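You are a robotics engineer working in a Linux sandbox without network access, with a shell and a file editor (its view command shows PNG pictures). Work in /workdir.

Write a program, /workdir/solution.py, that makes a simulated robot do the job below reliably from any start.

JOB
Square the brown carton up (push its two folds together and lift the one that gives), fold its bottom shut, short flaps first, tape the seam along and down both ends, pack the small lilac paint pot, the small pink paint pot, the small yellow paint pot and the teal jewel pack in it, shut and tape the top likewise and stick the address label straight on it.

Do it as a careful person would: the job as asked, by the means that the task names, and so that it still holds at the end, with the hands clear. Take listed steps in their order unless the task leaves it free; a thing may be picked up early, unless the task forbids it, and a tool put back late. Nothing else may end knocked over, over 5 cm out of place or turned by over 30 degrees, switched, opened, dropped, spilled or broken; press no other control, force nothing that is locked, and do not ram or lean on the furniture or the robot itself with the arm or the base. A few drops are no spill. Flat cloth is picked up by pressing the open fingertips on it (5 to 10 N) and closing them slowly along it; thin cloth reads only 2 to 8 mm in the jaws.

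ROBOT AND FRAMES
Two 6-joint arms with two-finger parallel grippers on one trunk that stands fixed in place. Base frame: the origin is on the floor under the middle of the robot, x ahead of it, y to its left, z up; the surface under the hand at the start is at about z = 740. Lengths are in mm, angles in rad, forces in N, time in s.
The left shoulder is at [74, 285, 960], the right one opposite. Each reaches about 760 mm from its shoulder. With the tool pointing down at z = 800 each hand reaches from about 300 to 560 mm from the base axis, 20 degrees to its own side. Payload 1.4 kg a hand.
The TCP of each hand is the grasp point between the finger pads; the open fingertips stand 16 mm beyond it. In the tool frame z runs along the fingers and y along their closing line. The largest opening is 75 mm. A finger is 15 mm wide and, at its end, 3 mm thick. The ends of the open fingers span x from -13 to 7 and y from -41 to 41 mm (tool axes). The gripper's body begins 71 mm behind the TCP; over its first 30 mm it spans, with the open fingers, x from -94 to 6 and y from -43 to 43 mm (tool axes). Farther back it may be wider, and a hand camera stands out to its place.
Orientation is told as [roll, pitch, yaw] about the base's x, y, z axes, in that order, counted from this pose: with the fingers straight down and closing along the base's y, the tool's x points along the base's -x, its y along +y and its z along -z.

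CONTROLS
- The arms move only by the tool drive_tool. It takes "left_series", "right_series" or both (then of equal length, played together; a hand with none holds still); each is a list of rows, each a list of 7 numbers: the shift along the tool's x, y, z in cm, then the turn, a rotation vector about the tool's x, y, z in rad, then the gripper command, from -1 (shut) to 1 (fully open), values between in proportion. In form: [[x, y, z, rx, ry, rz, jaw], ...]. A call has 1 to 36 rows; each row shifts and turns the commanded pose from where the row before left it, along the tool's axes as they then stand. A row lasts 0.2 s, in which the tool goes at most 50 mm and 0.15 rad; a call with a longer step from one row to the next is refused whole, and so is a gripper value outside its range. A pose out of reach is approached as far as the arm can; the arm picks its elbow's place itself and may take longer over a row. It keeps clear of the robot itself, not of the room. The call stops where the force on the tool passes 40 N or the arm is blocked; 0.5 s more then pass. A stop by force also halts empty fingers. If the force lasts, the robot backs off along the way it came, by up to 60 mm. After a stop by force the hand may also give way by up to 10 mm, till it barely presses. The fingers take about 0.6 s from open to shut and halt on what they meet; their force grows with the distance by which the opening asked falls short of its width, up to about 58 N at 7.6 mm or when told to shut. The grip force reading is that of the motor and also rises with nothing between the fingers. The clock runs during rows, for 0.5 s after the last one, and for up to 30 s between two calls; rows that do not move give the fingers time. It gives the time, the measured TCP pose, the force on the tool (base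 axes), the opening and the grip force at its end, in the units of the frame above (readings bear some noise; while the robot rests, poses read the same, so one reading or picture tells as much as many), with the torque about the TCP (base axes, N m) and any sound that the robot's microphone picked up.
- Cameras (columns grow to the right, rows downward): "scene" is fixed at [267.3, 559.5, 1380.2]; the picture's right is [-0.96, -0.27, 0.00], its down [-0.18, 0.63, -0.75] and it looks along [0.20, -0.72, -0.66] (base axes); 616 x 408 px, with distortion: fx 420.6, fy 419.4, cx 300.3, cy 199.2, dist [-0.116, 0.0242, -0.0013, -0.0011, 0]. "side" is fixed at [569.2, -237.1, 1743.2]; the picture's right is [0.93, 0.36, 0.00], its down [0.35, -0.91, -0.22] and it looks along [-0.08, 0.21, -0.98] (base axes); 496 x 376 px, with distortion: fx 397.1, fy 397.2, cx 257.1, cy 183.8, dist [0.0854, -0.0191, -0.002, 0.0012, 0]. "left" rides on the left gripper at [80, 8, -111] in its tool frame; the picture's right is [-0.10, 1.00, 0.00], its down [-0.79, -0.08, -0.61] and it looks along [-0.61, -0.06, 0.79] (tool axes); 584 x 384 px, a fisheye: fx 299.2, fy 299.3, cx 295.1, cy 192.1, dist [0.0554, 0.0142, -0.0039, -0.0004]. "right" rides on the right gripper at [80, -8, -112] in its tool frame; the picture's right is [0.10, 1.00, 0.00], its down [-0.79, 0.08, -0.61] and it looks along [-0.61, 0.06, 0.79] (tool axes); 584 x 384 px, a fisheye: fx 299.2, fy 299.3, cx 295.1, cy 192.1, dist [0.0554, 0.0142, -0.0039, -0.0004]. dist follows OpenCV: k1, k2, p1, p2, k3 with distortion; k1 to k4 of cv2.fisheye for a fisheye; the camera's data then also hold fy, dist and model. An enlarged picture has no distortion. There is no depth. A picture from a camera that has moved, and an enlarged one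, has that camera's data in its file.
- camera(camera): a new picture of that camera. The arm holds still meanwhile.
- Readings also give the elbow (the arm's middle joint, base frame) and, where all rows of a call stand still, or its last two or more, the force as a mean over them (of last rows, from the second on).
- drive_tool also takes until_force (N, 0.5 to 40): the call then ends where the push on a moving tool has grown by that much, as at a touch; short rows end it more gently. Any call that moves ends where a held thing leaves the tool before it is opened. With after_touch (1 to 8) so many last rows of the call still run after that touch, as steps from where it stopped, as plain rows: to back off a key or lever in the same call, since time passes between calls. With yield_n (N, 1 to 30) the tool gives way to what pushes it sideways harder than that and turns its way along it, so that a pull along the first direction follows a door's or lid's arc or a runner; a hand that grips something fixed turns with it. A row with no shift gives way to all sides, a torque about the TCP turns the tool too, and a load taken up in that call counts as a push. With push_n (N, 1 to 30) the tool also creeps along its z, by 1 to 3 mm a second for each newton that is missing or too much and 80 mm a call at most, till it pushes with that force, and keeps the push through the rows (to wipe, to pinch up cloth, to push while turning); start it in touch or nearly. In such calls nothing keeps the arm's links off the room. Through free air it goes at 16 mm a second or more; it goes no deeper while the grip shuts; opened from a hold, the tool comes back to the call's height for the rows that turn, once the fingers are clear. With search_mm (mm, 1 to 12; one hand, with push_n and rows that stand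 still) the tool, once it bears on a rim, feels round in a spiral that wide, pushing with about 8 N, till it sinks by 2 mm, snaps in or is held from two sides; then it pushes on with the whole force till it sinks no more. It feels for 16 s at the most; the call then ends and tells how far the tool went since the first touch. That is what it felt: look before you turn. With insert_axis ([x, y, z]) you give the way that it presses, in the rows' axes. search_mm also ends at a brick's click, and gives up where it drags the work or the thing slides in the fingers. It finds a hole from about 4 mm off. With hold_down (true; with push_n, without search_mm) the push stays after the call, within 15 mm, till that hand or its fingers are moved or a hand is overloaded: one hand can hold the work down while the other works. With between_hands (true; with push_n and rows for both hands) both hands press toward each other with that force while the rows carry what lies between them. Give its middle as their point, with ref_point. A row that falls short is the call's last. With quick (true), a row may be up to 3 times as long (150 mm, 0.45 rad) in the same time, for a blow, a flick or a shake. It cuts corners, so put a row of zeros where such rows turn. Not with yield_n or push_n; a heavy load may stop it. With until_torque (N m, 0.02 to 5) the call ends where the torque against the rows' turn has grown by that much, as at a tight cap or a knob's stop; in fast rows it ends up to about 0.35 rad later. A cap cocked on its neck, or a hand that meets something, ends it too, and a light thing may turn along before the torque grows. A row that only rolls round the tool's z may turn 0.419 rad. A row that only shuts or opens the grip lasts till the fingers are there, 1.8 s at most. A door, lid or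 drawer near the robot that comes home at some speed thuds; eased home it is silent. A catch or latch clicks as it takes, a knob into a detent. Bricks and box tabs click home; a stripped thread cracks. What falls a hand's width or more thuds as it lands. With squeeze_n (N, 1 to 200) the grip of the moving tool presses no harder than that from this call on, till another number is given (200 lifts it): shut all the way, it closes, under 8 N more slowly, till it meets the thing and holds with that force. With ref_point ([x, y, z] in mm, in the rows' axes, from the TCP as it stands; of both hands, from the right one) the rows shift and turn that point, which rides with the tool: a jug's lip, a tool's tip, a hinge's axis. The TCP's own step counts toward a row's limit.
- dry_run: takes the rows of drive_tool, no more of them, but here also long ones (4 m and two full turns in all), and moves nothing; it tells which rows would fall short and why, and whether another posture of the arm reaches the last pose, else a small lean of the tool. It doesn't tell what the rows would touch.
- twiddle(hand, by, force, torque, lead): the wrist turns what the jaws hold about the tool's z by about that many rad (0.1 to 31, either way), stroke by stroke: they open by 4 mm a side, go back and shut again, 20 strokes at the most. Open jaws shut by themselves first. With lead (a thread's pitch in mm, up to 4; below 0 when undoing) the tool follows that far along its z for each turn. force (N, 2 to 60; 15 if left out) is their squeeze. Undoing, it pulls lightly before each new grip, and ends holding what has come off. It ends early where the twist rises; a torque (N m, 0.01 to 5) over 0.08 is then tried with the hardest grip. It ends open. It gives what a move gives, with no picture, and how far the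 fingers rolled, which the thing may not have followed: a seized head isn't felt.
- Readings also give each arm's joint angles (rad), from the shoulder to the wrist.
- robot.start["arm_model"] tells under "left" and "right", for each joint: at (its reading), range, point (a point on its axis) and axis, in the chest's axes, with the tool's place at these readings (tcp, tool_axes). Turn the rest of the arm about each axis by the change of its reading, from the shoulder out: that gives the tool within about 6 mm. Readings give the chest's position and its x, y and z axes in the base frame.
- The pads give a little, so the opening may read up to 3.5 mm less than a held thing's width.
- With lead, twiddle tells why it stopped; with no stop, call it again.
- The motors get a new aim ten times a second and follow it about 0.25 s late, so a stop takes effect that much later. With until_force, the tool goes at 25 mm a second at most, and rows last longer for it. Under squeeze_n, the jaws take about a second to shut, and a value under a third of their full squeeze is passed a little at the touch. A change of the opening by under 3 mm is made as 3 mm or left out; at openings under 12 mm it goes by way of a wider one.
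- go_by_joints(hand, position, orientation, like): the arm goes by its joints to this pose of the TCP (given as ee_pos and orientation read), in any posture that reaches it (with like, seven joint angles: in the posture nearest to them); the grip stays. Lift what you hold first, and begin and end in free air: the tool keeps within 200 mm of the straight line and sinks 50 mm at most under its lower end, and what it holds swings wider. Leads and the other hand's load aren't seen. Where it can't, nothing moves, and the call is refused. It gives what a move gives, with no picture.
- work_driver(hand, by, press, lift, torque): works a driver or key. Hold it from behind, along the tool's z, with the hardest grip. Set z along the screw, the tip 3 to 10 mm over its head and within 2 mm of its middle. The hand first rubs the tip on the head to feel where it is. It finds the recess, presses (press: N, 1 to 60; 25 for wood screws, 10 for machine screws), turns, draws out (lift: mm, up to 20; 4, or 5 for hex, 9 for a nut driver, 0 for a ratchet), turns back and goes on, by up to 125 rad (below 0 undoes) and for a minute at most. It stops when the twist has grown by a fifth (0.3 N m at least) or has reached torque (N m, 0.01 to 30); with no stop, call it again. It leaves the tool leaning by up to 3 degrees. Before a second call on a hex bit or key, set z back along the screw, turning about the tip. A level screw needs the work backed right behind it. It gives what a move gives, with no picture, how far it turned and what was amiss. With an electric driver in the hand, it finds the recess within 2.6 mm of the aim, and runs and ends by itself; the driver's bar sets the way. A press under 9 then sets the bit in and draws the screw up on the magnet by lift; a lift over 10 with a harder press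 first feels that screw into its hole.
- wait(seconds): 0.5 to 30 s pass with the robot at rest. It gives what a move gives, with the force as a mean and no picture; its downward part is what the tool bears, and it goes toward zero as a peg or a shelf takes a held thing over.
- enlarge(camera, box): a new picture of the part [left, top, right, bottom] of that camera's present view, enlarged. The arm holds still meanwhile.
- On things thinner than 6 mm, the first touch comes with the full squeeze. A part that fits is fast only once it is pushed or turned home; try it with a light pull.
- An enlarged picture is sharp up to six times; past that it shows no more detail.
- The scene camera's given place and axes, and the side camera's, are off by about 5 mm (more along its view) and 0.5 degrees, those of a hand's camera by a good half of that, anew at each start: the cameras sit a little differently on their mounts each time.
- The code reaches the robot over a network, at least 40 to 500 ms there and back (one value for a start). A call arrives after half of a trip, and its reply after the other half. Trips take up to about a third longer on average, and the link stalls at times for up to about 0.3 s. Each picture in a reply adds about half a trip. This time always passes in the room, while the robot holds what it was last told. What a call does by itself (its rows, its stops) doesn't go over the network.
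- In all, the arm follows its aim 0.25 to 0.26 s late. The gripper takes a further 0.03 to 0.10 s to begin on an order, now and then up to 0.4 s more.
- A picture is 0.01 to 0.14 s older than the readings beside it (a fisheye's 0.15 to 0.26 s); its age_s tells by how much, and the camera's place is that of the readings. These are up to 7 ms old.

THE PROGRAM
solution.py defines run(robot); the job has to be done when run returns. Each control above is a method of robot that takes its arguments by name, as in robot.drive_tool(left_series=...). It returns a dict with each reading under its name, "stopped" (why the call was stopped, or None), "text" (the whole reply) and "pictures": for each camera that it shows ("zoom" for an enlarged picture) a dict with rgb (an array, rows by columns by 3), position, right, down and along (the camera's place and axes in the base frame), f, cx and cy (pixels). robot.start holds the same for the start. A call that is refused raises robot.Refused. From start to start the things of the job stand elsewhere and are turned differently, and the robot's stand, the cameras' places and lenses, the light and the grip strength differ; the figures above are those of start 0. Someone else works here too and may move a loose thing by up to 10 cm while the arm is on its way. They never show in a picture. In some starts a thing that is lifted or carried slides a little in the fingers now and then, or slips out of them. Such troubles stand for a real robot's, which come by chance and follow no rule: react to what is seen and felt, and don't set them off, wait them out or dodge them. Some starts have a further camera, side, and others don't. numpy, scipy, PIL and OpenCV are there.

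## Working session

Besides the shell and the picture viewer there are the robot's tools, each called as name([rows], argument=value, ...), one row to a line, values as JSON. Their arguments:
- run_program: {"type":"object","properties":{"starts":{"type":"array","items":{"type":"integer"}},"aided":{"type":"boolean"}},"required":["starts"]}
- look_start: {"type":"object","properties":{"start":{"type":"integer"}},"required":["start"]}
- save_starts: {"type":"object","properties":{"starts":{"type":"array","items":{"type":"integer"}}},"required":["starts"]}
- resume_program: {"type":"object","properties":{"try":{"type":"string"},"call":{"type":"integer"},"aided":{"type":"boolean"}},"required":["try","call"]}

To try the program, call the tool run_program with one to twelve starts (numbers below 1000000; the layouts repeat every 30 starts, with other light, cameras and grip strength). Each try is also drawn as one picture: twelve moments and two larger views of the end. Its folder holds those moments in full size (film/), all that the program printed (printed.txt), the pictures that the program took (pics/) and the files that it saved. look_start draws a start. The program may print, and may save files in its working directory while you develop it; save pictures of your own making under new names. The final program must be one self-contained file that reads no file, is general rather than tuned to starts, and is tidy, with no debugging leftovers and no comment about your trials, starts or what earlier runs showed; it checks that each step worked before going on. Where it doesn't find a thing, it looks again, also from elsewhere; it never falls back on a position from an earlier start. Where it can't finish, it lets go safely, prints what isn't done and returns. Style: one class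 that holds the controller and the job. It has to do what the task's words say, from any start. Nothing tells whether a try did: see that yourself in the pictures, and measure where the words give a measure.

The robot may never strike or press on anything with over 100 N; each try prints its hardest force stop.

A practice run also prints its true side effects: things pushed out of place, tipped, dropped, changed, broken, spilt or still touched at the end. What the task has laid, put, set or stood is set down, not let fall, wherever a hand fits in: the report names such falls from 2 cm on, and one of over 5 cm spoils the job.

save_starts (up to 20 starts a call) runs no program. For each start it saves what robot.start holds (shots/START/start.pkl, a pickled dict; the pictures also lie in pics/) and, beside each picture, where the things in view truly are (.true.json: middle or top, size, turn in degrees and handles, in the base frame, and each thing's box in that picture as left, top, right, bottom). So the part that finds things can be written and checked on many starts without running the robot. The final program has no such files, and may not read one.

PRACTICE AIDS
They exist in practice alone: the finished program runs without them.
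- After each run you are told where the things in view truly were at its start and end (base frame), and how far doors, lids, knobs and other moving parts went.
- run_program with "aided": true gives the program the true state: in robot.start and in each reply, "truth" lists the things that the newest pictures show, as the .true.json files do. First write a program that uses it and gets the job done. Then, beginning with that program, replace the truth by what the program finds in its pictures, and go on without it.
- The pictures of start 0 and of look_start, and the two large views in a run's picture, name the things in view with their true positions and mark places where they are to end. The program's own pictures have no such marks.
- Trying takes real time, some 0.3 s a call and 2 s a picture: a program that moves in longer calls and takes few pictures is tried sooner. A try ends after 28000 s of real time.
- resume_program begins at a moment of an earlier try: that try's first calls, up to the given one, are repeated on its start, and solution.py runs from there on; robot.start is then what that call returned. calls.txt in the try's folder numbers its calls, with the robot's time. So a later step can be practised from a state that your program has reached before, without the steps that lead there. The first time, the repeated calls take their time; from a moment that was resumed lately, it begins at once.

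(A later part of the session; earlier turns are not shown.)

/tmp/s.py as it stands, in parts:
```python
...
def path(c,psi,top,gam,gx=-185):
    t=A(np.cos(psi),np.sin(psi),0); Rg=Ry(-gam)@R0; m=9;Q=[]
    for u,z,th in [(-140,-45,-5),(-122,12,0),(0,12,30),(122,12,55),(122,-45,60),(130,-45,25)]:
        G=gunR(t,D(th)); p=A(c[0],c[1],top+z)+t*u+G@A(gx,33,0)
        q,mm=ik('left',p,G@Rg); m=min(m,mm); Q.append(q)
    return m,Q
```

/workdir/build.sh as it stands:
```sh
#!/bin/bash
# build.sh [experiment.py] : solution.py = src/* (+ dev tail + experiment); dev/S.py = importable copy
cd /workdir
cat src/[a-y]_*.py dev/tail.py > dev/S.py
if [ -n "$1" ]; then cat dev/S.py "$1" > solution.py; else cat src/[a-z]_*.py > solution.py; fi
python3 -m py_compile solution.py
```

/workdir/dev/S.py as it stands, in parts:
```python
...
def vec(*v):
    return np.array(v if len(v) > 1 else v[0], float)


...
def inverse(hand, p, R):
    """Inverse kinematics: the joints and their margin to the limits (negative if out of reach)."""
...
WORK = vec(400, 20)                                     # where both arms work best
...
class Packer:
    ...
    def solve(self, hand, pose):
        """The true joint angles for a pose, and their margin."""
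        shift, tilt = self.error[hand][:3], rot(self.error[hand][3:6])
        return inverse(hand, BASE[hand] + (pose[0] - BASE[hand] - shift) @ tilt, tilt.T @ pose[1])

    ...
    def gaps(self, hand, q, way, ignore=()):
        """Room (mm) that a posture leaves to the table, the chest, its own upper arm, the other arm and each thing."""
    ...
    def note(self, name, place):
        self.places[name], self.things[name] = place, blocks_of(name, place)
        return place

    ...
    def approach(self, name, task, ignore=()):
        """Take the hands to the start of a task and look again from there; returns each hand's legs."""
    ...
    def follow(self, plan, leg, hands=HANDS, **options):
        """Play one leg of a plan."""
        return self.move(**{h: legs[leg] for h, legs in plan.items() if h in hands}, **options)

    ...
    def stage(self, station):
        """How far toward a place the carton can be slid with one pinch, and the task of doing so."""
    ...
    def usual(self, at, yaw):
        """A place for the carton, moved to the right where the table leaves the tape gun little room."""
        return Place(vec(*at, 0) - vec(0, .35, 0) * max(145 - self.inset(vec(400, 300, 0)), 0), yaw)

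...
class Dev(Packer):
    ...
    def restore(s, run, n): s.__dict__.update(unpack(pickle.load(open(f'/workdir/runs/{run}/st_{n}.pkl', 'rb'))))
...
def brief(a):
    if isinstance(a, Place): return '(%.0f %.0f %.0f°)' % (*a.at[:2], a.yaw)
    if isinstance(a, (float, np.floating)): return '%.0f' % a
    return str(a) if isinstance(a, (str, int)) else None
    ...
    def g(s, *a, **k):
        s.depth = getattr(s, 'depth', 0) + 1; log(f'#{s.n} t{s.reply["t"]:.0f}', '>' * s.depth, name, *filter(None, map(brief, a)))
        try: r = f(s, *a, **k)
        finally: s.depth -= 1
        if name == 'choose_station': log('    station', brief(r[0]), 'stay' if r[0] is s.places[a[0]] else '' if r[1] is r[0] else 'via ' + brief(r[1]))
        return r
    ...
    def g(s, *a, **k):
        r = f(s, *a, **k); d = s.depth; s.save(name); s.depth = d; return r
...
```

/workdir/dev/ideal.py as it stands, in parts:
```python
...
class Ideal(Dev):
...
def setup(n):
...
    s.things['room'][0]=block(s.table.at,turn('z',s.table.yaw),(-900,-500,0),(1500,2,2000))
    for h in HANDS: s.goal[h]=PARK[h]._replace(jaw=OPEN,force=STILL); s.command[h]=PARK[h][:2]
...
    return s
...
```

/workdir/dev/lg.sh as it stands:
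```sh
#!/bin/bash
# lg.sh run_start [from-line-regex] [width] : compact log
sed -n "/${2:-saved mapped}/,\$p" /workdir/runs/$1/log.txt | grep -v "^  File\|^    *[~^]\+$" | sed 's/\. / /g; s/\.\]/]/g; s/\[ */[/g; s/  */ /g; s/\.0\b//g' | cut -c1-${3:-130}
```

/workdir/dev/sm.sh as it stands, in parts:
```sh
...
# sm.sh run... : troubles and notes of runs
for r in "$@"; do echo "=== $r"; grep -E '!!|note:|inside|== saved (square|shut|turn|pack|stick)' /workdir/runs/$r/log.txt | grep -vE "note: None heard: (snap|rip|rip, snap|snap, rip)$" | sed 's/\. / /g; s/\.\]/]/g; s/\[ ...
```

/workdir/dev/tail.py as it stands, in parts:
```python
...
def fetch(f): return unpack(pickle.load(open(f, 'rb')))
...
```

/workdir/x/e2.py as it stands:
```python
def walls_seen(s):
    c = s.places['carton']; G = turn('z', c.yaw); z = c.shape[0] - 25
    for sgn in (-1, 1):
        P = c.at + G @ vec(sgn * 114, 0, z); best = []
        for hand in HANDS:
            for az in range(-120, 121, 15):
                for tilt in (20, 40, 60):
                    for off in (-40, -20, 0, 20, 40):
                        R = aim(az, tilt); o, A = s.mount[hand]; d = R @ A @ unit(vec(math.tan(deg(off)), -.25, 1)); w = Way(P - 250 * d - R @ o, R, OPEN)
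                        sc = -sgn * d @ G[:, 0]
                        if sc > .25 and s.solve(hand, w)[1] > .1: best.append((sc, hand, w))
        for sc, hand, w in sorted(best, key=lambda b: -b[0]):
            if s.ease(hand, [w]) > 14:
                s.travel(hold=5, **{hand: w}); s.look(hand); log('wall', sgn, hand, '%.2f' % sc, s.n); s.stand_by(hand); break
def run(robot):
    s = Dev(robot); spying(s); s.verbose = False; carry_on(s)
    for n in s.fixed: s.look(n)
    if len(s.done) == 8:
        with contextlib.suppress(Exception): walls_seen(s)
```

View /workdir/v/a.png

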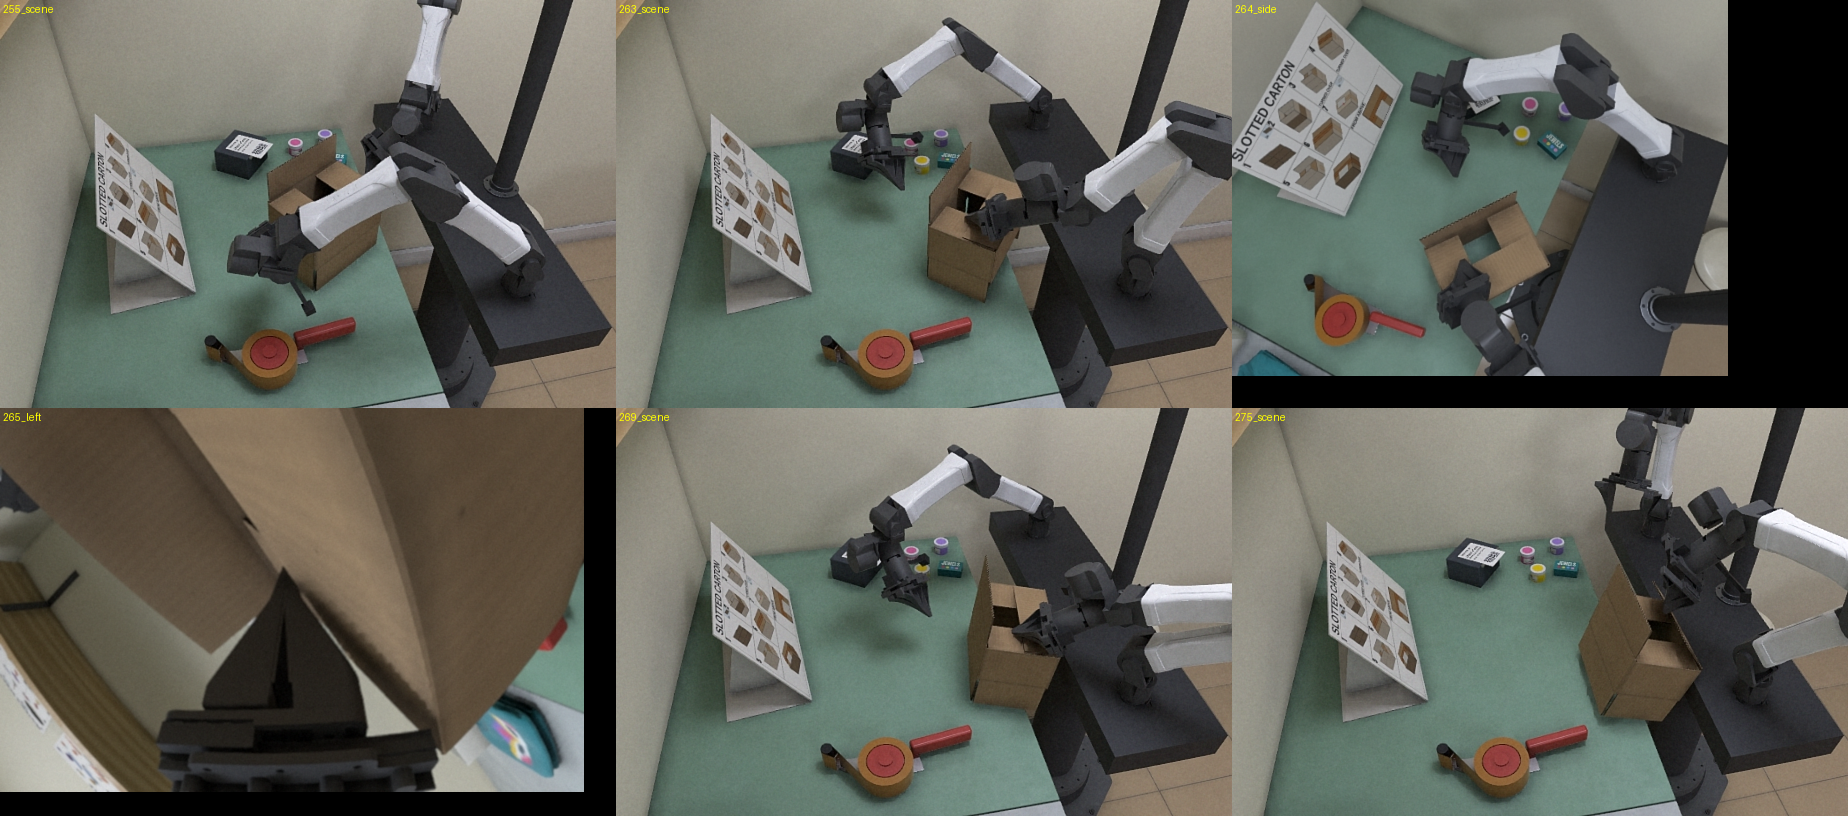

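```bash
cd /workdir; cat dev/ideal.py; cat src/a_math.py | sed -n '1,273p'
```

```text
"""python3 ../dev/ideal.py [layouts] [-v] : the whole job with an ideal robot; reports reach and clearance problems"""
from see1 import *
import see1, io
def _fit(views,model,place,spread,reach=None):
    f=sys._getframe(1).f_code.co_name
    return place._replace(match=0 if f=='label_on_feeder' else 1-.01*(len(place.shape)==6 and (place.shape[2]==5)+(place.shape[4]==5))-(len(place.shape)==2 and place.shape[0]!=0)*.1)
import S as SS
SS.fit=_fit
class Ideal(Dev):
    verbose=None; t=0
    def call(s,control,**k):
        s.t+=k.get('seconds',.3); s.reply=dict(s.reply,t=s.t); return s.reply
    def pose(s,h): return s.goal[h][:2]
    def width(s,h): return s.goal[h].jaw or (21.8 if h=='left' else 43)
    def look(s,n): return make_view(n,s.robot.start['pictures'][n])
    def track(s,v,name): return s.places[name]._replace(doubt=None)
    def settle(s,*h,**k): s.t+=1.2
    def save(s,name=''): pass
    def play(s,plans,**k):
        st=[f.name for f in traceback.extract_stack() if f.filename.endswith('S.py') and f.name not in('move','g','_follow','follow','swing_to','attempt')]
        leg=[f.frame.f_locals['leg'] for f in __import__('inspect').stack(0) if f.function=='_follow']
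        free='travel' in st or 'convey' in st; worst={}
        for steps in zip(*plans.values()):
            for h,(c,w,b) in zip(plans,steps): s.command[h],s.goal[h],s.bias[h]=c,w,b
            for h,(c,w,b) in zip(plans,steps):
                q,m=s.solve(h,w); names=['table','chest','shoulder','arm']+[n for n,bs in s.things.items() for _ in bs]; g=s.gaps(h,q,Way(),() if free else ('table',))
                qc=inverse(h,*c)[0]; cb=body(chain(h,qc),w.jaw); o=HANDS[h=='left']; ob=body(chain(o,inverse(o,*s.command[o])[0]),s.goal[o].jaw)
                for n,v in list(zip(names,g))+[('margin',100*m+2),('cmdchest',clearance(cb,CHEST).min()+8),('cmdarm',(spatial.distance.cdist(cb[:,:3],ob[:,:3])-cb[:,3:]-ob[:,3]).min())]:
                    if v<0 and (free or n not in (s.working,'blank','carton') and not(n=='table' and s.cargo[h] is not None)) and v<worst.get((h,n),0): worst[h,n]=v
        worst={k:v for k,v in worst.items() if v<{'blank':-8,'arm':-29}.get(k[1],-3) or k[1] in('margin','cmdarm','cmdchest')}
        if worst: s.out.append(f' !{[n for n in st if n not in ("travel","approach","position")][-1]}{leg or ""} '+' '.join(f'{h[0]}:{n}{v:.0f}' for (h,n),v in worst.items()))
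        s.t+=.2*len(next(iter(plans.values())))+.8; s.heard+='rip'+'snap'*(getattr(s,'stop',None) is not None and tuple(s.stop[:3:2])==(132,25)); s.reply=dict(s.reply,t=s.t)
    def approach(s,name,*a,**k): s.working=name; return super().approach(name,*a,**k)
    def choose_station(s,name,*a,**k):
        t=time.process_time(); r=Packer.choose_station(s,name,*a,**k); f=[x.name for x in traceback.extract_stack() if x.name not in('g','position','set_up','choose_station')][-1]
        v=s.rehearse(name,r[0],a[2],GOODS)[0]
        if r[0] is not s.places[name] or v<8 or time.process_time()-t>4: s.out.append(f'{f[-5:]}{brief(r[0])}{min(v,14):.0f}'+('' if r[1] is r[0] else ' via'+brief(r[1]))+('' if r[0] is not s.places[name] else ' stay')+(f' cpu{time.process_time()-t:.0f}' if time.process_time()-t>4 else ''))
        return r
    def stage(s,st):
        r=Packer.stage(s,st); s.out.append('%.1f'%r[0]) if r[0]<1 else 0; return r
    def tell_apart(s,st):
        s.forget('blank'); s.note('carton',st['carton']); [s.watch(h,s.middle('carton'),400) for h in HANDS]; return 'carton'
    def feel_gun(s): s.hold_gun(vec(-199,33.7,759.5),aim(180,3))
    def relocate(s,name,*a): p=s.places[name]; r=super().relocate(name,*a); s.out.append('reloc '+name.split()[0]+'(%d %d>%d %d)'%(*p.at[:2],*s.places[name].at[:2])); return r
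STEPS=[('erect',),('close_bottom',),('flip',),('pack',),('close_top',),('stick_label',),('return_gun',)]
def setup(n):
    s,_=mapped(n,Ideal); s.out=[]; s.working=None; s.packed=[]; s.heard=''; s.gun_grip=GUN_GRIP; s.stop=None; s.closed={'bottom':0,'top':0}; s.slips=0; s.depth=0; s.gun_home=s.places['tape gun']
    s.things['room'][0]=block(s.table.at,turn('z',s.table.yaw),(-900,-500,0),(1500,2,2000))
    for h in HANDS: s.goal[h]=PARK[h]._replace(jaw=OPEN,force=STILL); s.command[h]=PARK[h][:2]
    s.close_bottom=lambda:s.close('bottom',s.turning(),50); s.close_top=lambda:s.close('top',s.labelling())
    return s
def job(n):
    s=setup(n); t0=time.process_time()
    for step in STEPS:
        try: getattr(s,step[0])(*step[1:])
        except Exception as e:
            s.out.append(f'FAILED {step[0]} {e!r} '+str([(f.name,f.lineno) for f in traceback.extract_tb(e.__traceback__) if f.name!='g'][-4:])); break
    return f'== {n}: sim {s.t:.0f} cpu {time.process_time()-t0:.0f}: '+'; '.join(k for k,_ in itertools.groupby(s.out)).replace(';   !','\n   !')
if __name__=='__main__':
    ns=[int(a) for a in sys.argv[1:] if a.isdigit()] or LAYS
    for r in pmap(job,ns): print(r)
"""Erects, tapes, packs and labels a slotted carton with two soft six-joint arms.

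Lengths are in mm, forces in N; angles are in rad unless they go through deg(), turn() or aim().
Poses are (position, rotation) pairs in the true base frame: the arms' joint offsets and flex are
measured with the hand cameras at the start and are taken out in the motion layer.
"""
import contextlib
import itertools
import math
from collections import namedtuple

import cv2
import numpy as np
from scipy import ndimage, optimize, sparse, spatial
from scipy.spatial.transform import Rotation

# ---------------------------------------------------------------- geometry

deg = math.radians


def vec(*v):
    return np.array(v if len(v) > 1 else v[0], float)


def norm(v):
    return np.linalg.norm(v, axis=-1)


def unit(v):
    return vec(v) / norm(vec(v))[..., None]


def rot(v):
    return Rotation.from_rotvec(vec(v)).as_matrix()


def rot_vector(R):
    return Rotation.from_matrix(R).as_rotvec()


def turn(axis, degrees):
    """Rotation about the x, y or z axis."""
    c, s = math.cos(deg(degrees)), math.sin(deg(degrees))
    return vec({'x': [[1, 0, 0], [0, c, -s], [0, s, c]], 'y': [[c, 0, s], [0, 1, 0], [-s, 0, c]],
                'z': [[c, -s, 0], [s, c, 0], [0, 0, 1]]}[axis])


def heading(degrees):
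    return vec(math.cos(deg(degrees)), math.sin(deg(degrees)), 0)


def bearing(v):
    return math.degrees(math.atan2(v[1], v[0]))


def wrap(degrees, period=360):
    return (degrees + period / 2) % period - period / 2


def skew(v):
    return np.cross(np.eye(3), v[..., None, :])


UP = vec(0, 0, 1)
FINGERS_DOWN = np.diag([-1., 1, -1])


def aim(azimuth, tilt, roll=0):
    """Tool axes with the fingers tilted from straight down toward the azimuth."""
    return turn('z', azimuth) @ turn('y', -tilt) @ FINGERS_DOWN @ turn('z', roll)


def lean(azimuth, sideways, tilt):
    """Like aim(), with the fingers also leaning to the left of the azimuth."""
    return turn('z', azimuth) @ turn('x', sideways) @ aim(0, tilt)


# ---------------------------------------------------------------- the arms

HANDS = ('left', 'right')
SIDE = {'left': 1, 'right': -1}
BASE = {h: vec(60, 300 * SIDE[h], 960) for h in HANDS}
Q_MIN = vec(-2.583, -1.536, 0.035, -1.536, 0.035, -2.059)
Q_MAX = vec(3.019, 2.059, 3.054, 1.536, 3.107, 2.059)
GAIN = vec(80, 80, 80, 10, 10, 10)                      # servo stiffness, N m / rad
FRICTION = vec(.007, .016, .018, .015, .012, .009)      # rad by which a joint trails its aim
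FLEX = np.radians([.03, .03, .03, .3, .3, .3])          # rad / N m that the readings miss
PLAY = deg(.22)                                         # backlash, taken up by the load
LINK_TO_TOOL = vec([[0, 0, 1], [0, 1, 0], [-1, 0, 0]])
Chain = namedtuple('Chain', 'p R origins axes')
Way = namedtuple('Way', 'p R jaw force cargo', defaults=[None] * 5)


def chain(hand, q):
    """Forward kinematics: the tool pose, and a point and the axis of each joint."""
    s, d = -SIDE[hand], np.degrees(q)
    base = BASE[hand]
    R1 = turn('z', s * d[0])
    shoulder = base + R1 @ vec(20, 0, 0)
    elbow = shoulder + R1 @ turn('y', d[1]) @ vec(0, 0, 264)
    wrist = elbow + R1 @ turn('y', d[1] + d[2] - 90) @ vec(245, 0, 60)
    R4 = R1 @ turn('y', d[1] + d[2] + d[3] - 90)
    swivel = wrist + R4 @ vec(74, 0, 0)
    R6 = R4 @ turn('z', s * (90 - d[4])) @ turn('x', s * d[5])
    return Chain(swivel + R6 @ vec(166.3, 0, -44), R6 @ LINK_TO_TOOL,
                 vec(base, shoulder, elbow, wrist, swivel, swivel),
                 vec(s * UP, R1[:, 1], R1[:, 1], R1[:, 1], -s * R4[:, 2], s * R6[:, 0]))


def inverse(hand, p, R):
    """Inverse kinematics: the joints and their margin to the limits (negative if out of reach)."""
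    s = -SIDE[hand]
    w = p + R @ vec(-44, 0, -166.3) - BASE[hand]
    yaw = math.atan2(w[1], w[0])
    M = turn('z', -math.degrees(yaw)) @ R @ LINK_TO_TOOL.T
    pitch = math.atan2(-M[2, 0], M[0, 0])
    pitch += 2 * math.pi * (pitch < -math.pi / 2)
    x, z = math.hypot(w[0], w[1]) - 20 - 74 * math.cos(pitch), w[2] + 74 * math.sin(pitch)
    span, upper, fore = math.hypot(x, z), 264, math.hypot(245, 60)
    lean = math.atan2(x, z) - math.acos(min(1, (upper ** 2 + span ** 2 - fore ** 2) / (2 * upper * span)))
    droop = math.atan2(upper * math.cos(lean) - z, x - upper * math.sin(lean)) + math.atan2(60, 245)
    q = vec(s * yaw, lean, droop - lean + math.pi / 2, pitch - droop,
            math.pi / 2 - s * math.asin(max(-1, min(1, M[1, 0]))), s * math.atan2(-M[1, 2], M[1, 1]))
    return q, min((q - Q_MIN).min(), (Q_MAX - q).min(), (upper + fore - span) / 100)


def joint_torque(c, point, force, joints=6):
    """Torques (N m) with which the first joints exert a force at a point."""
    return (c.axes * np.cross(point - c.origins, force)).sum(1) / 1000 * (np.arange(6) < joints)


def own_weight(c):
    o = c.origins
    masses = (((o[1] + o[2]) / 2, 14.4, 2), ((o[2] + o[3]) / 2, 9.6, 3), (o[4], 8.5, 4),
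              (c.p + c.R @ vec(-27, 0, -98), 8.3, 6))
    return sum(joint_torque(c, point, weight * UP, joints) for point, weight, joints in masses)


def beads(radius, *corners, gap=18):
    """Spheres (x, y, z, radius) strung along a line through the corners."""
    points = np.vstack([np.linspace(a, b, 2 + int(norm(vec(b) - vec(a)) / gap))[:-1]
                        for a, b in zip(corners, corners[1:])] + [corners[-1]])
    return np.c_[points, np.full(len(points), radius)]


FINGER = np.vstack([beads(1, (6, 1.5, 15), (6, 8, -10), (6, 29, -50), (-50, 29, -50), (-3, 1.5, 15)),
                    beads(1, (-3, 1.5, 15), (-50, 1.5, -35), (-94, 1.5, -49), (-94, 14, -55))])
PALM = np.vstack([beads(12, (-5, 34, -74), (-83, 34, -74), (-83, -34, -74), (-5, -34, -74), (-5, 34, -74)),
                  beads(15, (-80, 0, -74), (-80, 0, -102)), beads(30, (-46, 0, -100), (-46, 0, -175), gap=30),
                  beads(6, (0, 0, -122), (70, 0, -122), gap=10), beads(16, (86, -6, -123), (86, 6, -123))])
ARM = vec([48] * 6 + [50, 54, 44] + [34] * 5 + [38] * 3 + [32] * 2)     # radii of spheres along the upper arm, the forearm and the wrist


def gripper(jaw, cargo=None):
    """Spheres that cover a hand with what it holds, in tool axes."""
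    finger = FINGER + vec(0, jaw / 2, 0, 0)
    return np.vstack([finger, finger * vec(1, -1, 1, 1), PALM] + ([] if cargo is None else [cargo]))


def body(c, jaw, cargo=None):
    """Spheres that cover a hand and then its arm."""
    hand = gripper(jaw, cargo)
    o, axis = c.origins, np.cross(c.origins[4] - c.origins[3], c.axes[3]) / 74
    share, fork = np.arange(8)[:, None] / 7, o[2] + (o[3] - o[2]) * .08 + np.cross(o[3] - o[2], c.axes[2]) * .22
    arm = np.vstack([o[1] + (o[2] - o[1]) * share[:6], o[2], fork + (o[3] - fork) * share,
                     (o[3] + o[4]) / 2 + axis * 20, o[4], o[4] + axis * 45, o[4] + axis * 70])
    return np.vstack([np.c_[c.p + hand[:, :3] @ c.R.T, hand[:, 3]], np.c_[arm, ARM]])


def apart(some, others):
    """How far two sets of spheres keep off each other."""
    return (spatial.distance.cdist(some[:, :3], others[:, :3]) - some[:, 3:] - others[:, 3]).min()


Block = namedtuple('Block', 'centre R half')


def block(origin, R, low, high):
    return Block(origin + R @ (vec(low) + vec(high)) / 2, R, (vec(high) - vec(low)) / 2)


def clearance(spheres, thing):
    """How far each sphere keeps off a block."""
    beyond = abs((spheres[..., :3] - thing.centre) @ thing.R) - thing.half
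    return norm(np.maximum(beyond, 0)) + np.minimum(beyond.max(-1), 0) - spheres[..., 3]


def room(spheres, blocks):
    """How far some spheres keep off each of some blocks."""
    if not blocks or not len(spheres):
        return np.full(len(blocks), math.inf)
    centre, R, half = (np.array(part) for part in zip(*blocks))
    beyond = abs((spheres[:, :3] - centre[:, None]) @ R) - half[:, None]
    outside = np.maximum(beyond, 0)
    return (np.sqrt((outside * outside).sum(-1)) + np.minimum(beyond.max(-1), 0) - spheres[:, 3]).min(1)


def shell(blocks, gap=25):
    """Points, as spheres without a radius, all round some blocks."""
    rings = [(b, [(x, y, z) * b.half for x, y in ((1, 1), (1, -1), (-1, -1), (-1, 1), (1, 1))])
             for b in blocks for z in (-.9, 0, 1)]
    return np.vstack([np.c_[b.centre + ring[:, :3] @ b.R.T, ring[:, 3]]
                      for b, corners in rings for ring in [beads(0, *corners, gap=gap)]])


# ---------------------------------------------------------------- pictures

TABLE = 740.0


View = namedtuple('View', 'name rgb at R f centre dist fisheye tint', defaults=[None])


def make_view(name, pic):
    return View(name, pic['rgb'], vec(pic['position']), np.c_[pic['right'], pic['down'], pic['along']],
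                vec(pic['f'], pic.get('fy', pic['f'])), vec(pic['cx'], pic['cy']),
                vec(pic.get('dist', np.zeros(5))), pic.get('model') == 'fisheye')


def distort(d, xy):
    x, y = xy[..., 0], xy[..., 1]
    r2 = np.minimum(x * x + y * y, 2)
    k = 1 + r2 * (d[0] + r2 * (d[1] + r2 * d[4]))
    return np.stack([x * k + 2 * d[2] * x * y + d[3] * (r2 + 2 * x * x),
                     y * k + d[2] * (r2 + 2 * y * y) + 2 * d[3] * x * y], -1)


def bulge(d, angle):
    a2 = np.minimum(angle * angle, 2.5)
    return 1 + a2 * (d[0] + a2 * (d[1] + a2 * (d[2] + a2 * d[3])))


def project(view, points):
    """Pixels of points (any leading shape)."""
    v = (vec(points) - view.at) @ view.R
    if view.fisheye:
        r = norm(v[..., :2]) + 1e-9
        angle = np.arctan2(r, v[..., 2])
        xy = v[..., :2] * (angle * bulge(view.dist, angle) / r)[..., None]
    else:
        xy = distort(view.dist, np.clip(v[..., :2] / np.maximum(v[..., 2:], 1), -3, 3))
    return view.centre + view.f * xy


def sight(view, pixels):
    """Unit rays of pixels in the camera's axes."""
    xy = (vec(pixels) - view.centre) / view.f
    if view.fisheye:
        angle = r = norm(xy) + 1e-9
        for _ in range(10):
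            angle = r / bulge(view.dist, angle)
        return np.concatenate([xy * (np.sin(angle) / r)[..., None], np.cos(angle)[..., None]], -1)
    plain = xy
    for _ in range(15):
        plain = plain + xy - distort(view.dist, plain)
    return unit(np.concatenate([plain, np.ones_like(plain[..., :1])], -1))


def grid(origin, across, down, width, height):
    """Points of a raster on a plane, as rows by columns by 3."""
    u, v = np.meshgrid(np.arange(int(width)), np.arange(int(height)))
    return origin + u[..., None] * across + v[..., None] * down


def lookup(image, pixels, mode=cv2.INTER_LINEAR):
    return cv2.remap(image, pixels.astype(np.float32), None, mode)


def disc(radius):
    return cv2.getStructuringElement(cv2.MORPH_ELLIPSE, (2 * radius + 1,) * 2)
```

```bash
cd /workdir; ./build.sh x/e2.py >/dev/null; cat > dev/r29.py <<'E'
import sys; sys.path.insert(0,'../dev')
from ideal import *
s=setup(0); s.restore('100_start29',219); s.out=[]; s.verbose=None
names=lambda: ['table','chest','shoulder','arm']+[n for n,bs in s.things.items() for _ in bs]
op=Ideal.play
def play(self,plans,**k):
    st=[f.name for f in traceback.extract_stack() if f.filename.endswith('S.py')]
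    if 'travel' in st:
        for h,pl in plans.items():
            print('travel',h,len(pl))
            for i,(c,w,b) in enumerate(pl):
                if i%4==0 or i==len(pl)-1 or 36<=i<46:
                    q,m=s.solve(h,w); qc=inverse(h,*c)[0]; g=s.gaps(h,q,w); print('  ',i,w.p.round(),np.round(qc,2).tolist(),'m%.2f'%m,names()[g.argmin()],'%.0f'%g.min())
    return op(self,plans,**k)
Ideal.play=play
st=s.usual(WORK,28)
share,end,task=s.stage(st); print(share,brief(end))
Ideal.play=op
plan=s.approach('carton',task)
for l in (1,2,3,4): s.follow(plan,l)
s.note('carton',s.places['carton']._replace(at=vec(404,25,0),yaw=36))
Ideal.play=play
share,end,task=s.stage(st); print(share,brief(end))
plan=s.approach('carton',task)
print(s.out)
E
cd v; export OMP_NUM_THREADS=1; python3 ../dev/r29.py
```

```text
0.8 (401 20 39°)
1.0 (400 19 28°)
travel right 28
   0 [266. -90. 857.] [1.01, -0.23, 2.74, -0.01, 2.15, 1.62] m0.30 chest 23
   4 [ 235. -137.  896.] [1.0, -0.47, 2.58, 0.54, 2.13, 1.26] m0.45 chest 58
   8 [ 294. -161.  878.] [0.6, -0.09, 2.33, 0.56, 1.86, 1.0] m0.70 carton 32
   12 [ 389. -237.  799.] [0.07, 0.45, 2.06, 0.44, 1.51, 0.79] m0.98 yellow pot 27
   16 [ 430. -182.  822.] [0.14, 0.61, 1.73, 0.63, 1.22, 0.39] m0.89 chest 58
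   20 [ 463. -127.  846.] [0.19, 0.77, 1.41, 0.79, 0.93, -0.01] m0.74 chest 58
   24 [482. -86. 866.] [0.24, 0.88, 1.18, 0.9, 0.71, -0.3] m0.58 carton 40
   27 [482. -86. 866.] [0.24, 0.88, 1.18, 0.9, 0.71, -0.3] m0.58 carton 40
travel left 27
   0 [538. 129. 885.] [0.06, 0.92, 1.12, 0.81, 0.45, -0.73] m0.46 carton 41
   4 [ 551.  128. 1035.] [0.06, 0.94, 0.52, 1.3, 0.45, -0.72] m0.06 carton 59
   8 [ 492.  113. 1080.] [0.16, 0.55, 0.93, 1.13, 0.73, -0.29] m0.29 chest 64
   12 [ 417.  106. 1072.] [0.27, 0.12, 1.53, 0.85, 1.07, 0.26] m0.71 carton 62
   16 [ 349.  119. 1034.] [0.38, -0.28, 2.1, 0.57, 1.41, 0.8] m0.97 carton 30
   20 [336. 127. 932.] [0.43, -0.29, 2.59, 0.05, 1.57, 1.08] m0.48 carton 27
   24 [322. 134. 866.] [0.43, -0.12, 2.8, -0.33, 1.57, 1.07] m0.27 chest 27
   26 [322. 134. 866.] [0.43, -0.12, 2.8, -0.33, 1.57, 1.07] m0.27 chest 27
['0.8']
```

```bash
cd /workdir; cat >> dev/r29.py <<'E'
for n in ('237_left','245_left','251_left','257_left','238_right','246_right'):
    v=fetch(f'../runs/100_start29/views/{n}.pkl')[0]; h=n.split('_')[1]; o,A=s.mount[h]; R=v.R@A.T; p=v.at-R@o
    print(n,p.round(),'cam',v.at.round(),np.round(s.solve(h,(p,R))[0],2).tolist())
E
cd v; python3 ../dev/r29.py | tail -6; cat ../runs/100_start29/printed.txt | tail; grep -n "can't take that pose\|at its end" ../runs/*/log.txt | sed 's/note: None//; s/out of reach, approached as far as the arm can//' | cut -c1-200 | tail -30
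```

```text
237_left [535. 126. 857.] cam [495. 256. 841.] [0.08, 0.97, 1.18, 0.68, 0.5, -0.76]
245_left [358. 109. 922.] cam [222.  98. 934.] [0.44, -0.13, 2.77, -0.6, 1.56, 1.11]
251_left [266. 145. 921.] cam [148.  86. 961.] [0.78, -0.76, 2.97, 0.03, 2.08, 1.73]
257_left [193. 127. 993.] cam [  71.  181. 1024.] [1.08, -0.6, 2.33, 0.83, 2.0, 0.6]
238_right [269. -82. 849.] cam [147. -32. 887.] [1.03, -0.12, 2.79, -0.13, 2.19, 1.73]
246_right [480. -85. 869.] cam [ 424. -205.  908.] [0.24, 0.86, 1.24, 0.88, 0.74, -0.3]
Trying to shut and tape the bottom: the carton is not to be seen
Trying to shut and tape the bottom: the carton is not to be seen
Trying to shut and tape the bottom: the left hand cannot get at the carton
Not done: shut and tape the bottom, turn the carton over, pack the goods, shut and tape the top, stick the label on, put the tape gun back
../runs/093_start1/log.txt:235:#368  right hand : row 7 (row 7: the arm can't take that pose from this posture; short by 9.0 mm and 0.017 rad)
../runs/093_start17/log.txt:326:#500  right hand : row 8 (row 8: the arm can't take that pose from this posture; short by 9.0 mm and 0.035 rad)
../runs/093_start21/log.txt:482:#735  right hand : row 5 (row 5: the arm can't take that pose from this posture; short by 9.0 mm and 0.052 rad)
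../runs/093_start4/log.txt:423:#712  right hand : row 1 (row 1: the arm can't take that pose from this posture; short by 0.0 mm and 0.052 rad)
../runs/096_start14/log.txt:282:#435  right hand : row 6 (row 6: the arm can't take that pose from this posture; short by 11.0 mm and 0.035 rad)
../runs/096_start19/log.txt:363:#565  right hand : row 10 (row 10: the arm can't take that pose from this posture; short by 10.0 mm and 0.035 rad)
../runs/096_start36/log.txt:435:#712  right hand : row 1 (row 1: the arm can't take that pose from this posture; short by 0.0 mm and 0.052 rad)
../runs/096_start63/log.txt:591:#932  left hand : row 11 (row 11: joint 4 at its end (1 is at the shoulder); short by 5.0 mm and 0.0 rad)
../runs/100_start22/log.txt:309:#487  right hand : row 8 (row 8: the arm can't take that pose from this posture; short by 6.0 mm and 0.017 rad)
../runs/100_start27/log.txt:218:#332  left hand : row 6 (row 6: joint 3, 4 at its end (1 is at the shoulder); short by 11.0 mm and 0.035 rad)
../runs/100_start27/log.txt:525:#818  left hand : row 6 (row 6: joint 3, 4 at its end (1 is at the shoulder); short by 18.0 mm and 0.07 rad)
../runs/100_start29/log.txt:154:#240  left hand : row 6 (row 6: the arm can't take that pose from this posture; short by 37.0 mm and 0.035 rad)
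../runs/100_start40/log.txt:150:#220  right hand : row 7 (row 7: the arm can't take that pose from this posture; short by 23.0 mm and 0.017 rad)
```

```bash
cd /workdir; dev/lg.sh 100_start40 'saved find' 150 | grep -v "^#[0-9]* T: *\(None\)\? *\(None\|0\)*$" | head -150
```

```text
== saved find things at call 30 t 43.9
#30 t44 > choose_station blank (400 31 95°) 0 70
 station (450 31 119°) 
#30 t44 > slide_blank (450 31 119°)
#36 saw blank (524 23 98°) [1] m0.90 err [-0.3 -3 ] -0.3°
#36 T: bw=178 lw=2 ([480, 20, 818], -82) 0
#37 leg 1 l err [-7 -1 -4] F [1 -1 1] w0 r err [-5 1 -1] F [1 -0 2] w0 
#38 leg 2 l err [-7 -1 2] F [-4 1 8] w0 r err [-6 1 3] F [-1 -0 8] w0 
#39 leg 3 l err [1 -4 3] F [6 -0 6] w0 r err [2 10 4] F [-2 -3 3] w0 
#40 leg 4 l err [1 -2 -4] F [-1 0 -2] w0 r err [-3 7 -6] F [-2 -0 -3] w0 
#40 t90 >> inspect blank
#46 saw blank (457 36 120°) [2] m0.93 err [-0.1 -2.6] -0.2°
#46 T: bw=178 lw=2 ([418, 16, 818], -60) 0
#46 t95 > choose_station blank (400 31 95°) 0 100
 station (457 36 120°) stay
#46 t95 > open_blank 25
#52 saw blank (457 37 120°) [1] m0.90 err [0.2 -2.3] -0.1°
#52 T: bw=178 lw=2 rw=2 ([418, 16, 818], -60) 0
#53 leg 1 l err [-10 3 -6] F [-1 1 2] w0 r err [-2 -1 4] F [1 -0 2] w0 
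#54 T: bw=178 lw=2 rw=2 ([418, 16, 818], -60) 0
#57 leg 2 l err [-3 2 2] F [-12 11 19] w0 r err [-1 5 0] F [6 -2 1] w0 
#58 T: bw=178 lw=2 rw=2 ([412, 27, 819], -60) 0
#59 note: 'stopped in row 14 (left hand): the force on the tool passed its limit at 40 N (the readings are from after the stop); the commanded pose is
#59 leg 3 l err [0 0 0] F [-2 3 1] w0 r err [0 0 0] F [2 -3 -1] w0 stopped in row 14 (left hand): the force on the tool passed its limit at 40 N (the 
#60 T: bw=176 lw=3 rw=3 ([414, 17, 822], -63) 1
#61 leg 4 l err [0 2 1] F [2 -2 -2] w0 r err [-5 15 0] F [-6 -0 -2] w0 
#62 T: bw=178 lw=2 rw=2 ([392, 48, 818], -63) 0
#62 t119 >> inspect blank
#68 saw blank (431 68 117°) [2] m0.86 err [-0.9 -0.3] 0.1°
#68 T: bw=178 lw=2 ([392, 48, 818], -63) 0
#68 t126 > choose_station blank (400 31 95°) 0 70
 station (450 31 119°) 
#68 t126 > slide_blank (450 31 119°)
#74 saw blank (432 68 117°) [1] m0.85 err [-0.4 -0.4] -0.1°
#74 T: bw=178 lw=2 ([392, 48, 818], -63) 0
#75 leg 1 l err [-6 7 -5] F [-0 -1 2] w0 r err [-12 13 2] F [1 -1 2] w0 
#76 leg 2 l err [-5 7 2] F [-2 -0 12] w0 r err [-14 15 4] F [-1 -1 7] w0 
#77 leg 3 l err [5 2 2] F [-5 6 6] w0 r err [-1 9 3] F [-7 -2 5] w0 
#78 leg 4 l err [1 4 -9] F [-1 0 -2] w0 r err [-7 11 -5] F [-1 -0 -2] w0 
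#78 t149 >> inspect blank
#84 saw blank (461 27 120°) [2] m0.91 err [-0.5 -0.4] -0.5°
#84 T: bw=178 lw=2 ([423, 5, 818], -60) 0
#84 t153 > choose_station blank (400 31 95°) 0 100
 station (461 27 120°) stay
#84 t153 > open_blank 25
#90 saw blank (462 26 120°) [1] m0.93 err [0 -1.1] -0.5°
#90 T: bw=178 lw=2 rw=2 ([423, 5, 818], -60) 0
#91 leg 1 l err [-7 9 -6] F [-0 1 2] w0 r err [-6 15 -1] F [1 0 2] w0 
#92 T: bw=178 lw=2 rw=2 ([423, 5, 818], -60) 0
#95 leg 2 l err [-5 2 2] F [-10 8 17] w0 r err [-1 10 0] F [7 -3 -0] w0 
#96 T: bw=178 lw=2 rw=2 ([417, 17, 820], -61) 1
#98 leg 3 l err [-5 2 2] F [-7 6 12] w0 r err [31 -28 27] F [6 -11 3] w0 
#99 T: bw=178 lw=2 rw=2 ([397, 53, 860], -59) 24
#100 leg 4 l err [-1 2 1] F [3 -1 -2] w0 r err [-4 14 -9] F [-1 -0 -3] w0 
#101 T: bw=178 lw=2 rw=2 ([417, 15, 819], -61) 0
#101 t182 >> inspect blank
#107 saw blank (456 36 119°) [2] m0.86 err [-0.2 -0.6] 0.2°
#107 T: bw=178 lw=2 ([417, 15, 819], -61) 0
#107 t188 > choose_station blank (400 31 95°) 0 70
 station (456 36 119°) stay
#107 t188 > open_blank 25
#113 saw blank (456 35 119°) [1] m0.92 err [0 -1.6] 0.3°
#113 T: bw=178 lw=2 rw=2 ([417, 15, 819], -61) 0
#114 leg 1 l err [-6 7 -4] F [-2 1 3] w0 r err [-6 17 1] F [1 -0 2] w0 
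#115 T: bw=178 lw=2 rw=2 ([417, 15, 819], -61) 0
#118 leg 2 l err [-6 3 2] F [-14 9 19] w0 r err [-1 11 0] F [9 -3 2] w0 
#119 T: bw=178 lw=2 rw=2 ([409, 27, 820], -60) 1
#120 note: 'stopped in row 12 (left hand): the force on the tool passed its limit at 44 N (the readings are from after the stop); the commanded pose i
#120 leg 3 l err [0 0 0] F [-1 2 2] w0 r err [0 0 0] F [1 -2 -0] w0 stopped in row 12 (left hand): the force on the tool passed its limit at 44 N (the
#121 T: bw=178 lw=2 rw=2 ([407, 28, 824], -63) 1
#122 leg 4 l err [4 -4 3] F [2 -1 -2] w0 r err [-4 6 -4] F [-6 0 -2] w0 
#123 T: bw=178 lw=2 rw=2 ([409, 25, 819], -62) 0
#123 t214 >> inspect blank
#129 saw blank (448 45 118°) [2] m0.88 err [-0.1 -1.9] -0.1°
#129 T: bw=178 lw=2 ([409, 25, 819], -62) 0
#129 t221 > choose_station blank (400 31 95°) 0 70
 station (448 45 118°) stay
#129 t221 > open_blank 25
#134 saw blank (449 44 118°) [1] m0.94 err [0.9 -2.6] 0.1°
#134 T: bw=178 lw=2 rw=2 ([409, 25, 819], -62) 0
#135 leg 1 l err [-2 -0 -2] F [-2 2 3] w0 r err [-4 8 1] F [1 -1 2] w0 
#136 T: bw=178 lw=2 rw=2 ([409, 25, 819], -62) 0
#139 leg 2 l err [-3 3 2] F [-13 8 15] w0 r err [-2 6 1] F [6 -2 2] w0 
#140 T: bw=178 lw=2 rw=2 ([403, 36, 819], -61) 0
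#141 note: 'stopped in row 1 (left hand): the force on the tool passed its limit at 40 N (the readings are from after the stop); the commanded pose is
#141 leg 3 l err [0 0 0] F [-1 0 1] w0 r err [0 0 0] F [1 -0 0] w0 stopped in row 1 (left hand): the force on the tool passed its limit at 40 N (the r
#142 T: bw=178 lw=2 rw=2 ([407, 32, 819], -62) 0
#143 leg 4 l err [2 0 -0] F [2 -2 -1] w0 r err [-4 5 -4] F [-3 -1 -3] w0 
#144 T: bw=178 lw=2 rw=2 ([404, 35, 818], -63) 0
#144 t245 >> inspect blank
#150 saw blank (443 54 117°) [2] m0.86 err [0.3 -1.5] 0.1°
#150 T: bw=178 lw=2 ([404, 35, 818], -63) 0
#150 t252 > choose_station blank (400 31 95°) 0 70
 station (443 54 117°) stay
#150 t252 > open_blank 25
#155 saw blank (444 52 117°) [1] m0.90 err [1.5 -2.5] 0.2°
#155 T: bw=178 lw=2 rw=2 ([404, 35, 818], -63) 0
#156 leg 1 l err [-9 3 -7] F [-1 2 1] w0 r err [-7 3 -0] F [-1 0 1] w0 
#157 T: bw=178 lw=2 rw=2 ([404, 35, 818], -63) 0
#160 note: 'stopped in row 4 (left hand): the force on the tool passed its limit at 40 N (the readings are from after the stop); the commanded pose is
#160 leg 2 l err [0 0 0] F [1 0 0] w0 r err [0 0 0] F [-1 0 -0] w0 stopped in row 4 (left hand): the force on the tool passed its limit at 40 N (the r
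#161 T: bw=178 lw=2 rw=2 ([404, 35, 818], -63) 0
#163 leg 3 l err [1 -3 2] F [-1 3 6] w0 r err [-3 4 7] F [1 -5 2] w0 
#164 T: bw=110 lw=69 rw=69 ([405, 38, 819], -63) 0
#165 leg 4 l err [1 -0 2] F [2 -1 -2] w0 r err [-3 0 -4] F [-1 0 -2] w0 
#166 T: bw=158 lw=21 rw=21 ([403, 39, 818], -63) 0
#166 t284 >> inspect blank
#172 saw blank (443 57 117°) [22] m0.90 err [-0.1 -2.7] -0.4°
#172 T: bw=158 lw=21 ([403, 39, 818], -63) 0
#172 t292 > open_blank 85
#178 saw blank (443 59 117°) [21] m0.89 err [-0.1 -0.6] -0.3°
#178 T: bw=158 lw=21 rw=21 ([403, 39, 818], -63) 0
#179 leg 1 l err [-13 4 -8] F [0 1 2] w0 r err [-1 -2 7] F [-0 -1 1] w50 
#180 T: bw=158 lw=21 rw=21 ([403, 39, 818], -63) 0
#183 leg 2 l err [-3 1 2] F [-11 10 19] w0 r err [-8 2 -9] F [9 -4 -0] w50 
#184 T: bw=162 lw=17 rw=17 ([397, 52, 818], -63) 0
#186 leg 3 l err [-0 -1 2] F [1 2 3] w0 r err [-10 2 -4] F [1 -2 5] w50 
#187 T: lt=1 bw=62 lw=117 rw=117 ([402, 38, 822], -64) 2
#188 leg 4 l err [1 1 1] F [3 -1 -2] w0 r err [-22 -7 -34] F [2 1 6] w50 
#189 T: bw=45 lw=135 rw=135 ([405, 0, 818], -65) 0
#191 leg 5 r err [-9 -14 -4] F [1 -3 11] w50 
#192 T: bw=45 lw=135 rw=135 ([397, 32, 818], -67) 0
#195 leg 6 r err [2 -1 7] F [-9 -3 -2] w50 
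#196 T: ([406, 33, 818], -66) 0
#196 t390 >> inspect blank
#202 saw blank (449 47 114°) [94] m0.76 err [2.9 -3.8] -0°
#202 t395 > tip_up
#208 saw blank (446 50 114°) [93] m0.76 err [0.2 -0.8] -0.2°
#209 leg 1 l err [-4 2 -4] F [-2 1 2] w0 r err [-2 -3 5] F [1 -0 1] w0 
#213 leg 2 l err [1 2 0] F [-5 7 4] w0 r err [-2 -0 -3] F [7 -4 -0] w0 
#215 leg 3 l err [7 -1 3] F [-6 3 1] w0 r err [2 -2 8] F [-7 -7 -1] w0 
#216 T: bw=83 lw=97 rw=97 ([529, 82, 915], -70) 87
#217 leg 4 l err [-0 1 -5] F [4 -0 -1] w0 r err [3 -2 6] F [-10 -0 -2] w0 
#218 T: bw=83 lw=96 rw=96 ([528, 84, 911], -70) 90
#218 saw blank (446 50 114°) [93] m0.76 err [-9.8 -6.8] 3.8°
#218 T: bw=83 lw=96 rw=96 ([528, 84, 911], -70) 90
#220 note: None right hand out of reach, approached as far as the arm can: row 7 (row 7: the arm can't take that pose from this posture; short by 23 m
#226 saw carton (526 90 110°) [917 84 -0 -1 0 -2] m0.89 err [-2.2 6 ] 0.3°
#226 T: bw=83 lw=96 rw=96 ([528, 84, 911], -70) 90
== saved square up at call 226 t 428.3
#226 t428 > close bottom 50
#226 t428 >> fold_shorts
#226 t428 >>> choose_station carton (400 1 90°) 0 70
 station (400 1 90°) 
#226 t428 >>> bring (400 1 90°)
#232 saw carton (525 89 110°) [917 84 -0 -2 0 -1] m0.79 err [-2.5 5.1] 0.2°
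#232 T: bw=83 lw=96 rw=96 ([528, 84, 911], -70) 90
#233 leg 1 l err [-5 1 -4] F [-4 -0 1] w0 r err [-4 1 1] F [1 -0 3] w0 
#234 T: bw=83 lw=96 rw=96 ([528, 84, 911], -70) 90
#236 leg 2 l err [6 0 2] F [-6 5 2] w0 r err [3 -1 1] F [3 -5 2] w0 
```

```bash
cd /workdir; dev/lg.sh 100_start40 '^#236 leg 2' 150 | head -50; for r in runs/100_start*; do echo -n "$r: "; grep -A12 'open_blank' $r/log.txt | grep 'leg 2' | sed 's/.*leg 2 l err//; s/ r err.*//; s/\. / /g; s/\.\]/]/g; s/\[ */[/g; s/  */ /g; s/ w0//' | tr '\n' ';'; echo; done
```

```text
runs/100_start20:  [-0 1 1] F [-1 7 7]; [1 0 1] F [-4 5 5];
runs/100_start22:  [-6 -8 -1] F [-1 1 2]; [-4 0 -1] F [-1 6 6];
runs/100_start23:  [1 -11 2] F [-2 1 2]; [-5 2 1] F [-2 5 7];
runs/100_start25:  [-0 2 1] F [2 6 5]; [-3 1 0] F [-0 7 6];
runs/100_start27:  [2 -2 0] F [0 5 5]; [-1 -0 0] F [2 5 5];
runs/100_start28:  [1 2 2] F [-2 8 8]; [1 -0 2] F [-3 7 6];
runs/100_start29:  [-7 0 2] F [-5 6 9]; [-7 3 2] F [-14 10 22];
runs/100_start39:  [1 1 0] F [-1 5 5]; [-2 0 0] F [1 6 7];
runs/100_start40:  [-3 2 2] F [-12 11 19]; [-5 2 2] F [-10 8 17]; [-6 3 2] F [-14 9 19]; [-3 3 2] F [-13 8 15]; [0 0 0] F [1 0 0]; [-3 1 2] F [-11 10 19];
runs/100_start42:  [1 2 1] F [-4 5 6]; [-1 2 0] F [-5 6 8];
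runs/100_start44:  [-1 1 -0] F [-3 6 6]; [-0 1 -0] F [-1 6 7];
runs/100_start48:  [4 -4 1] F [-4 7 5]; [0 1 1] F [-4 7 5];
```

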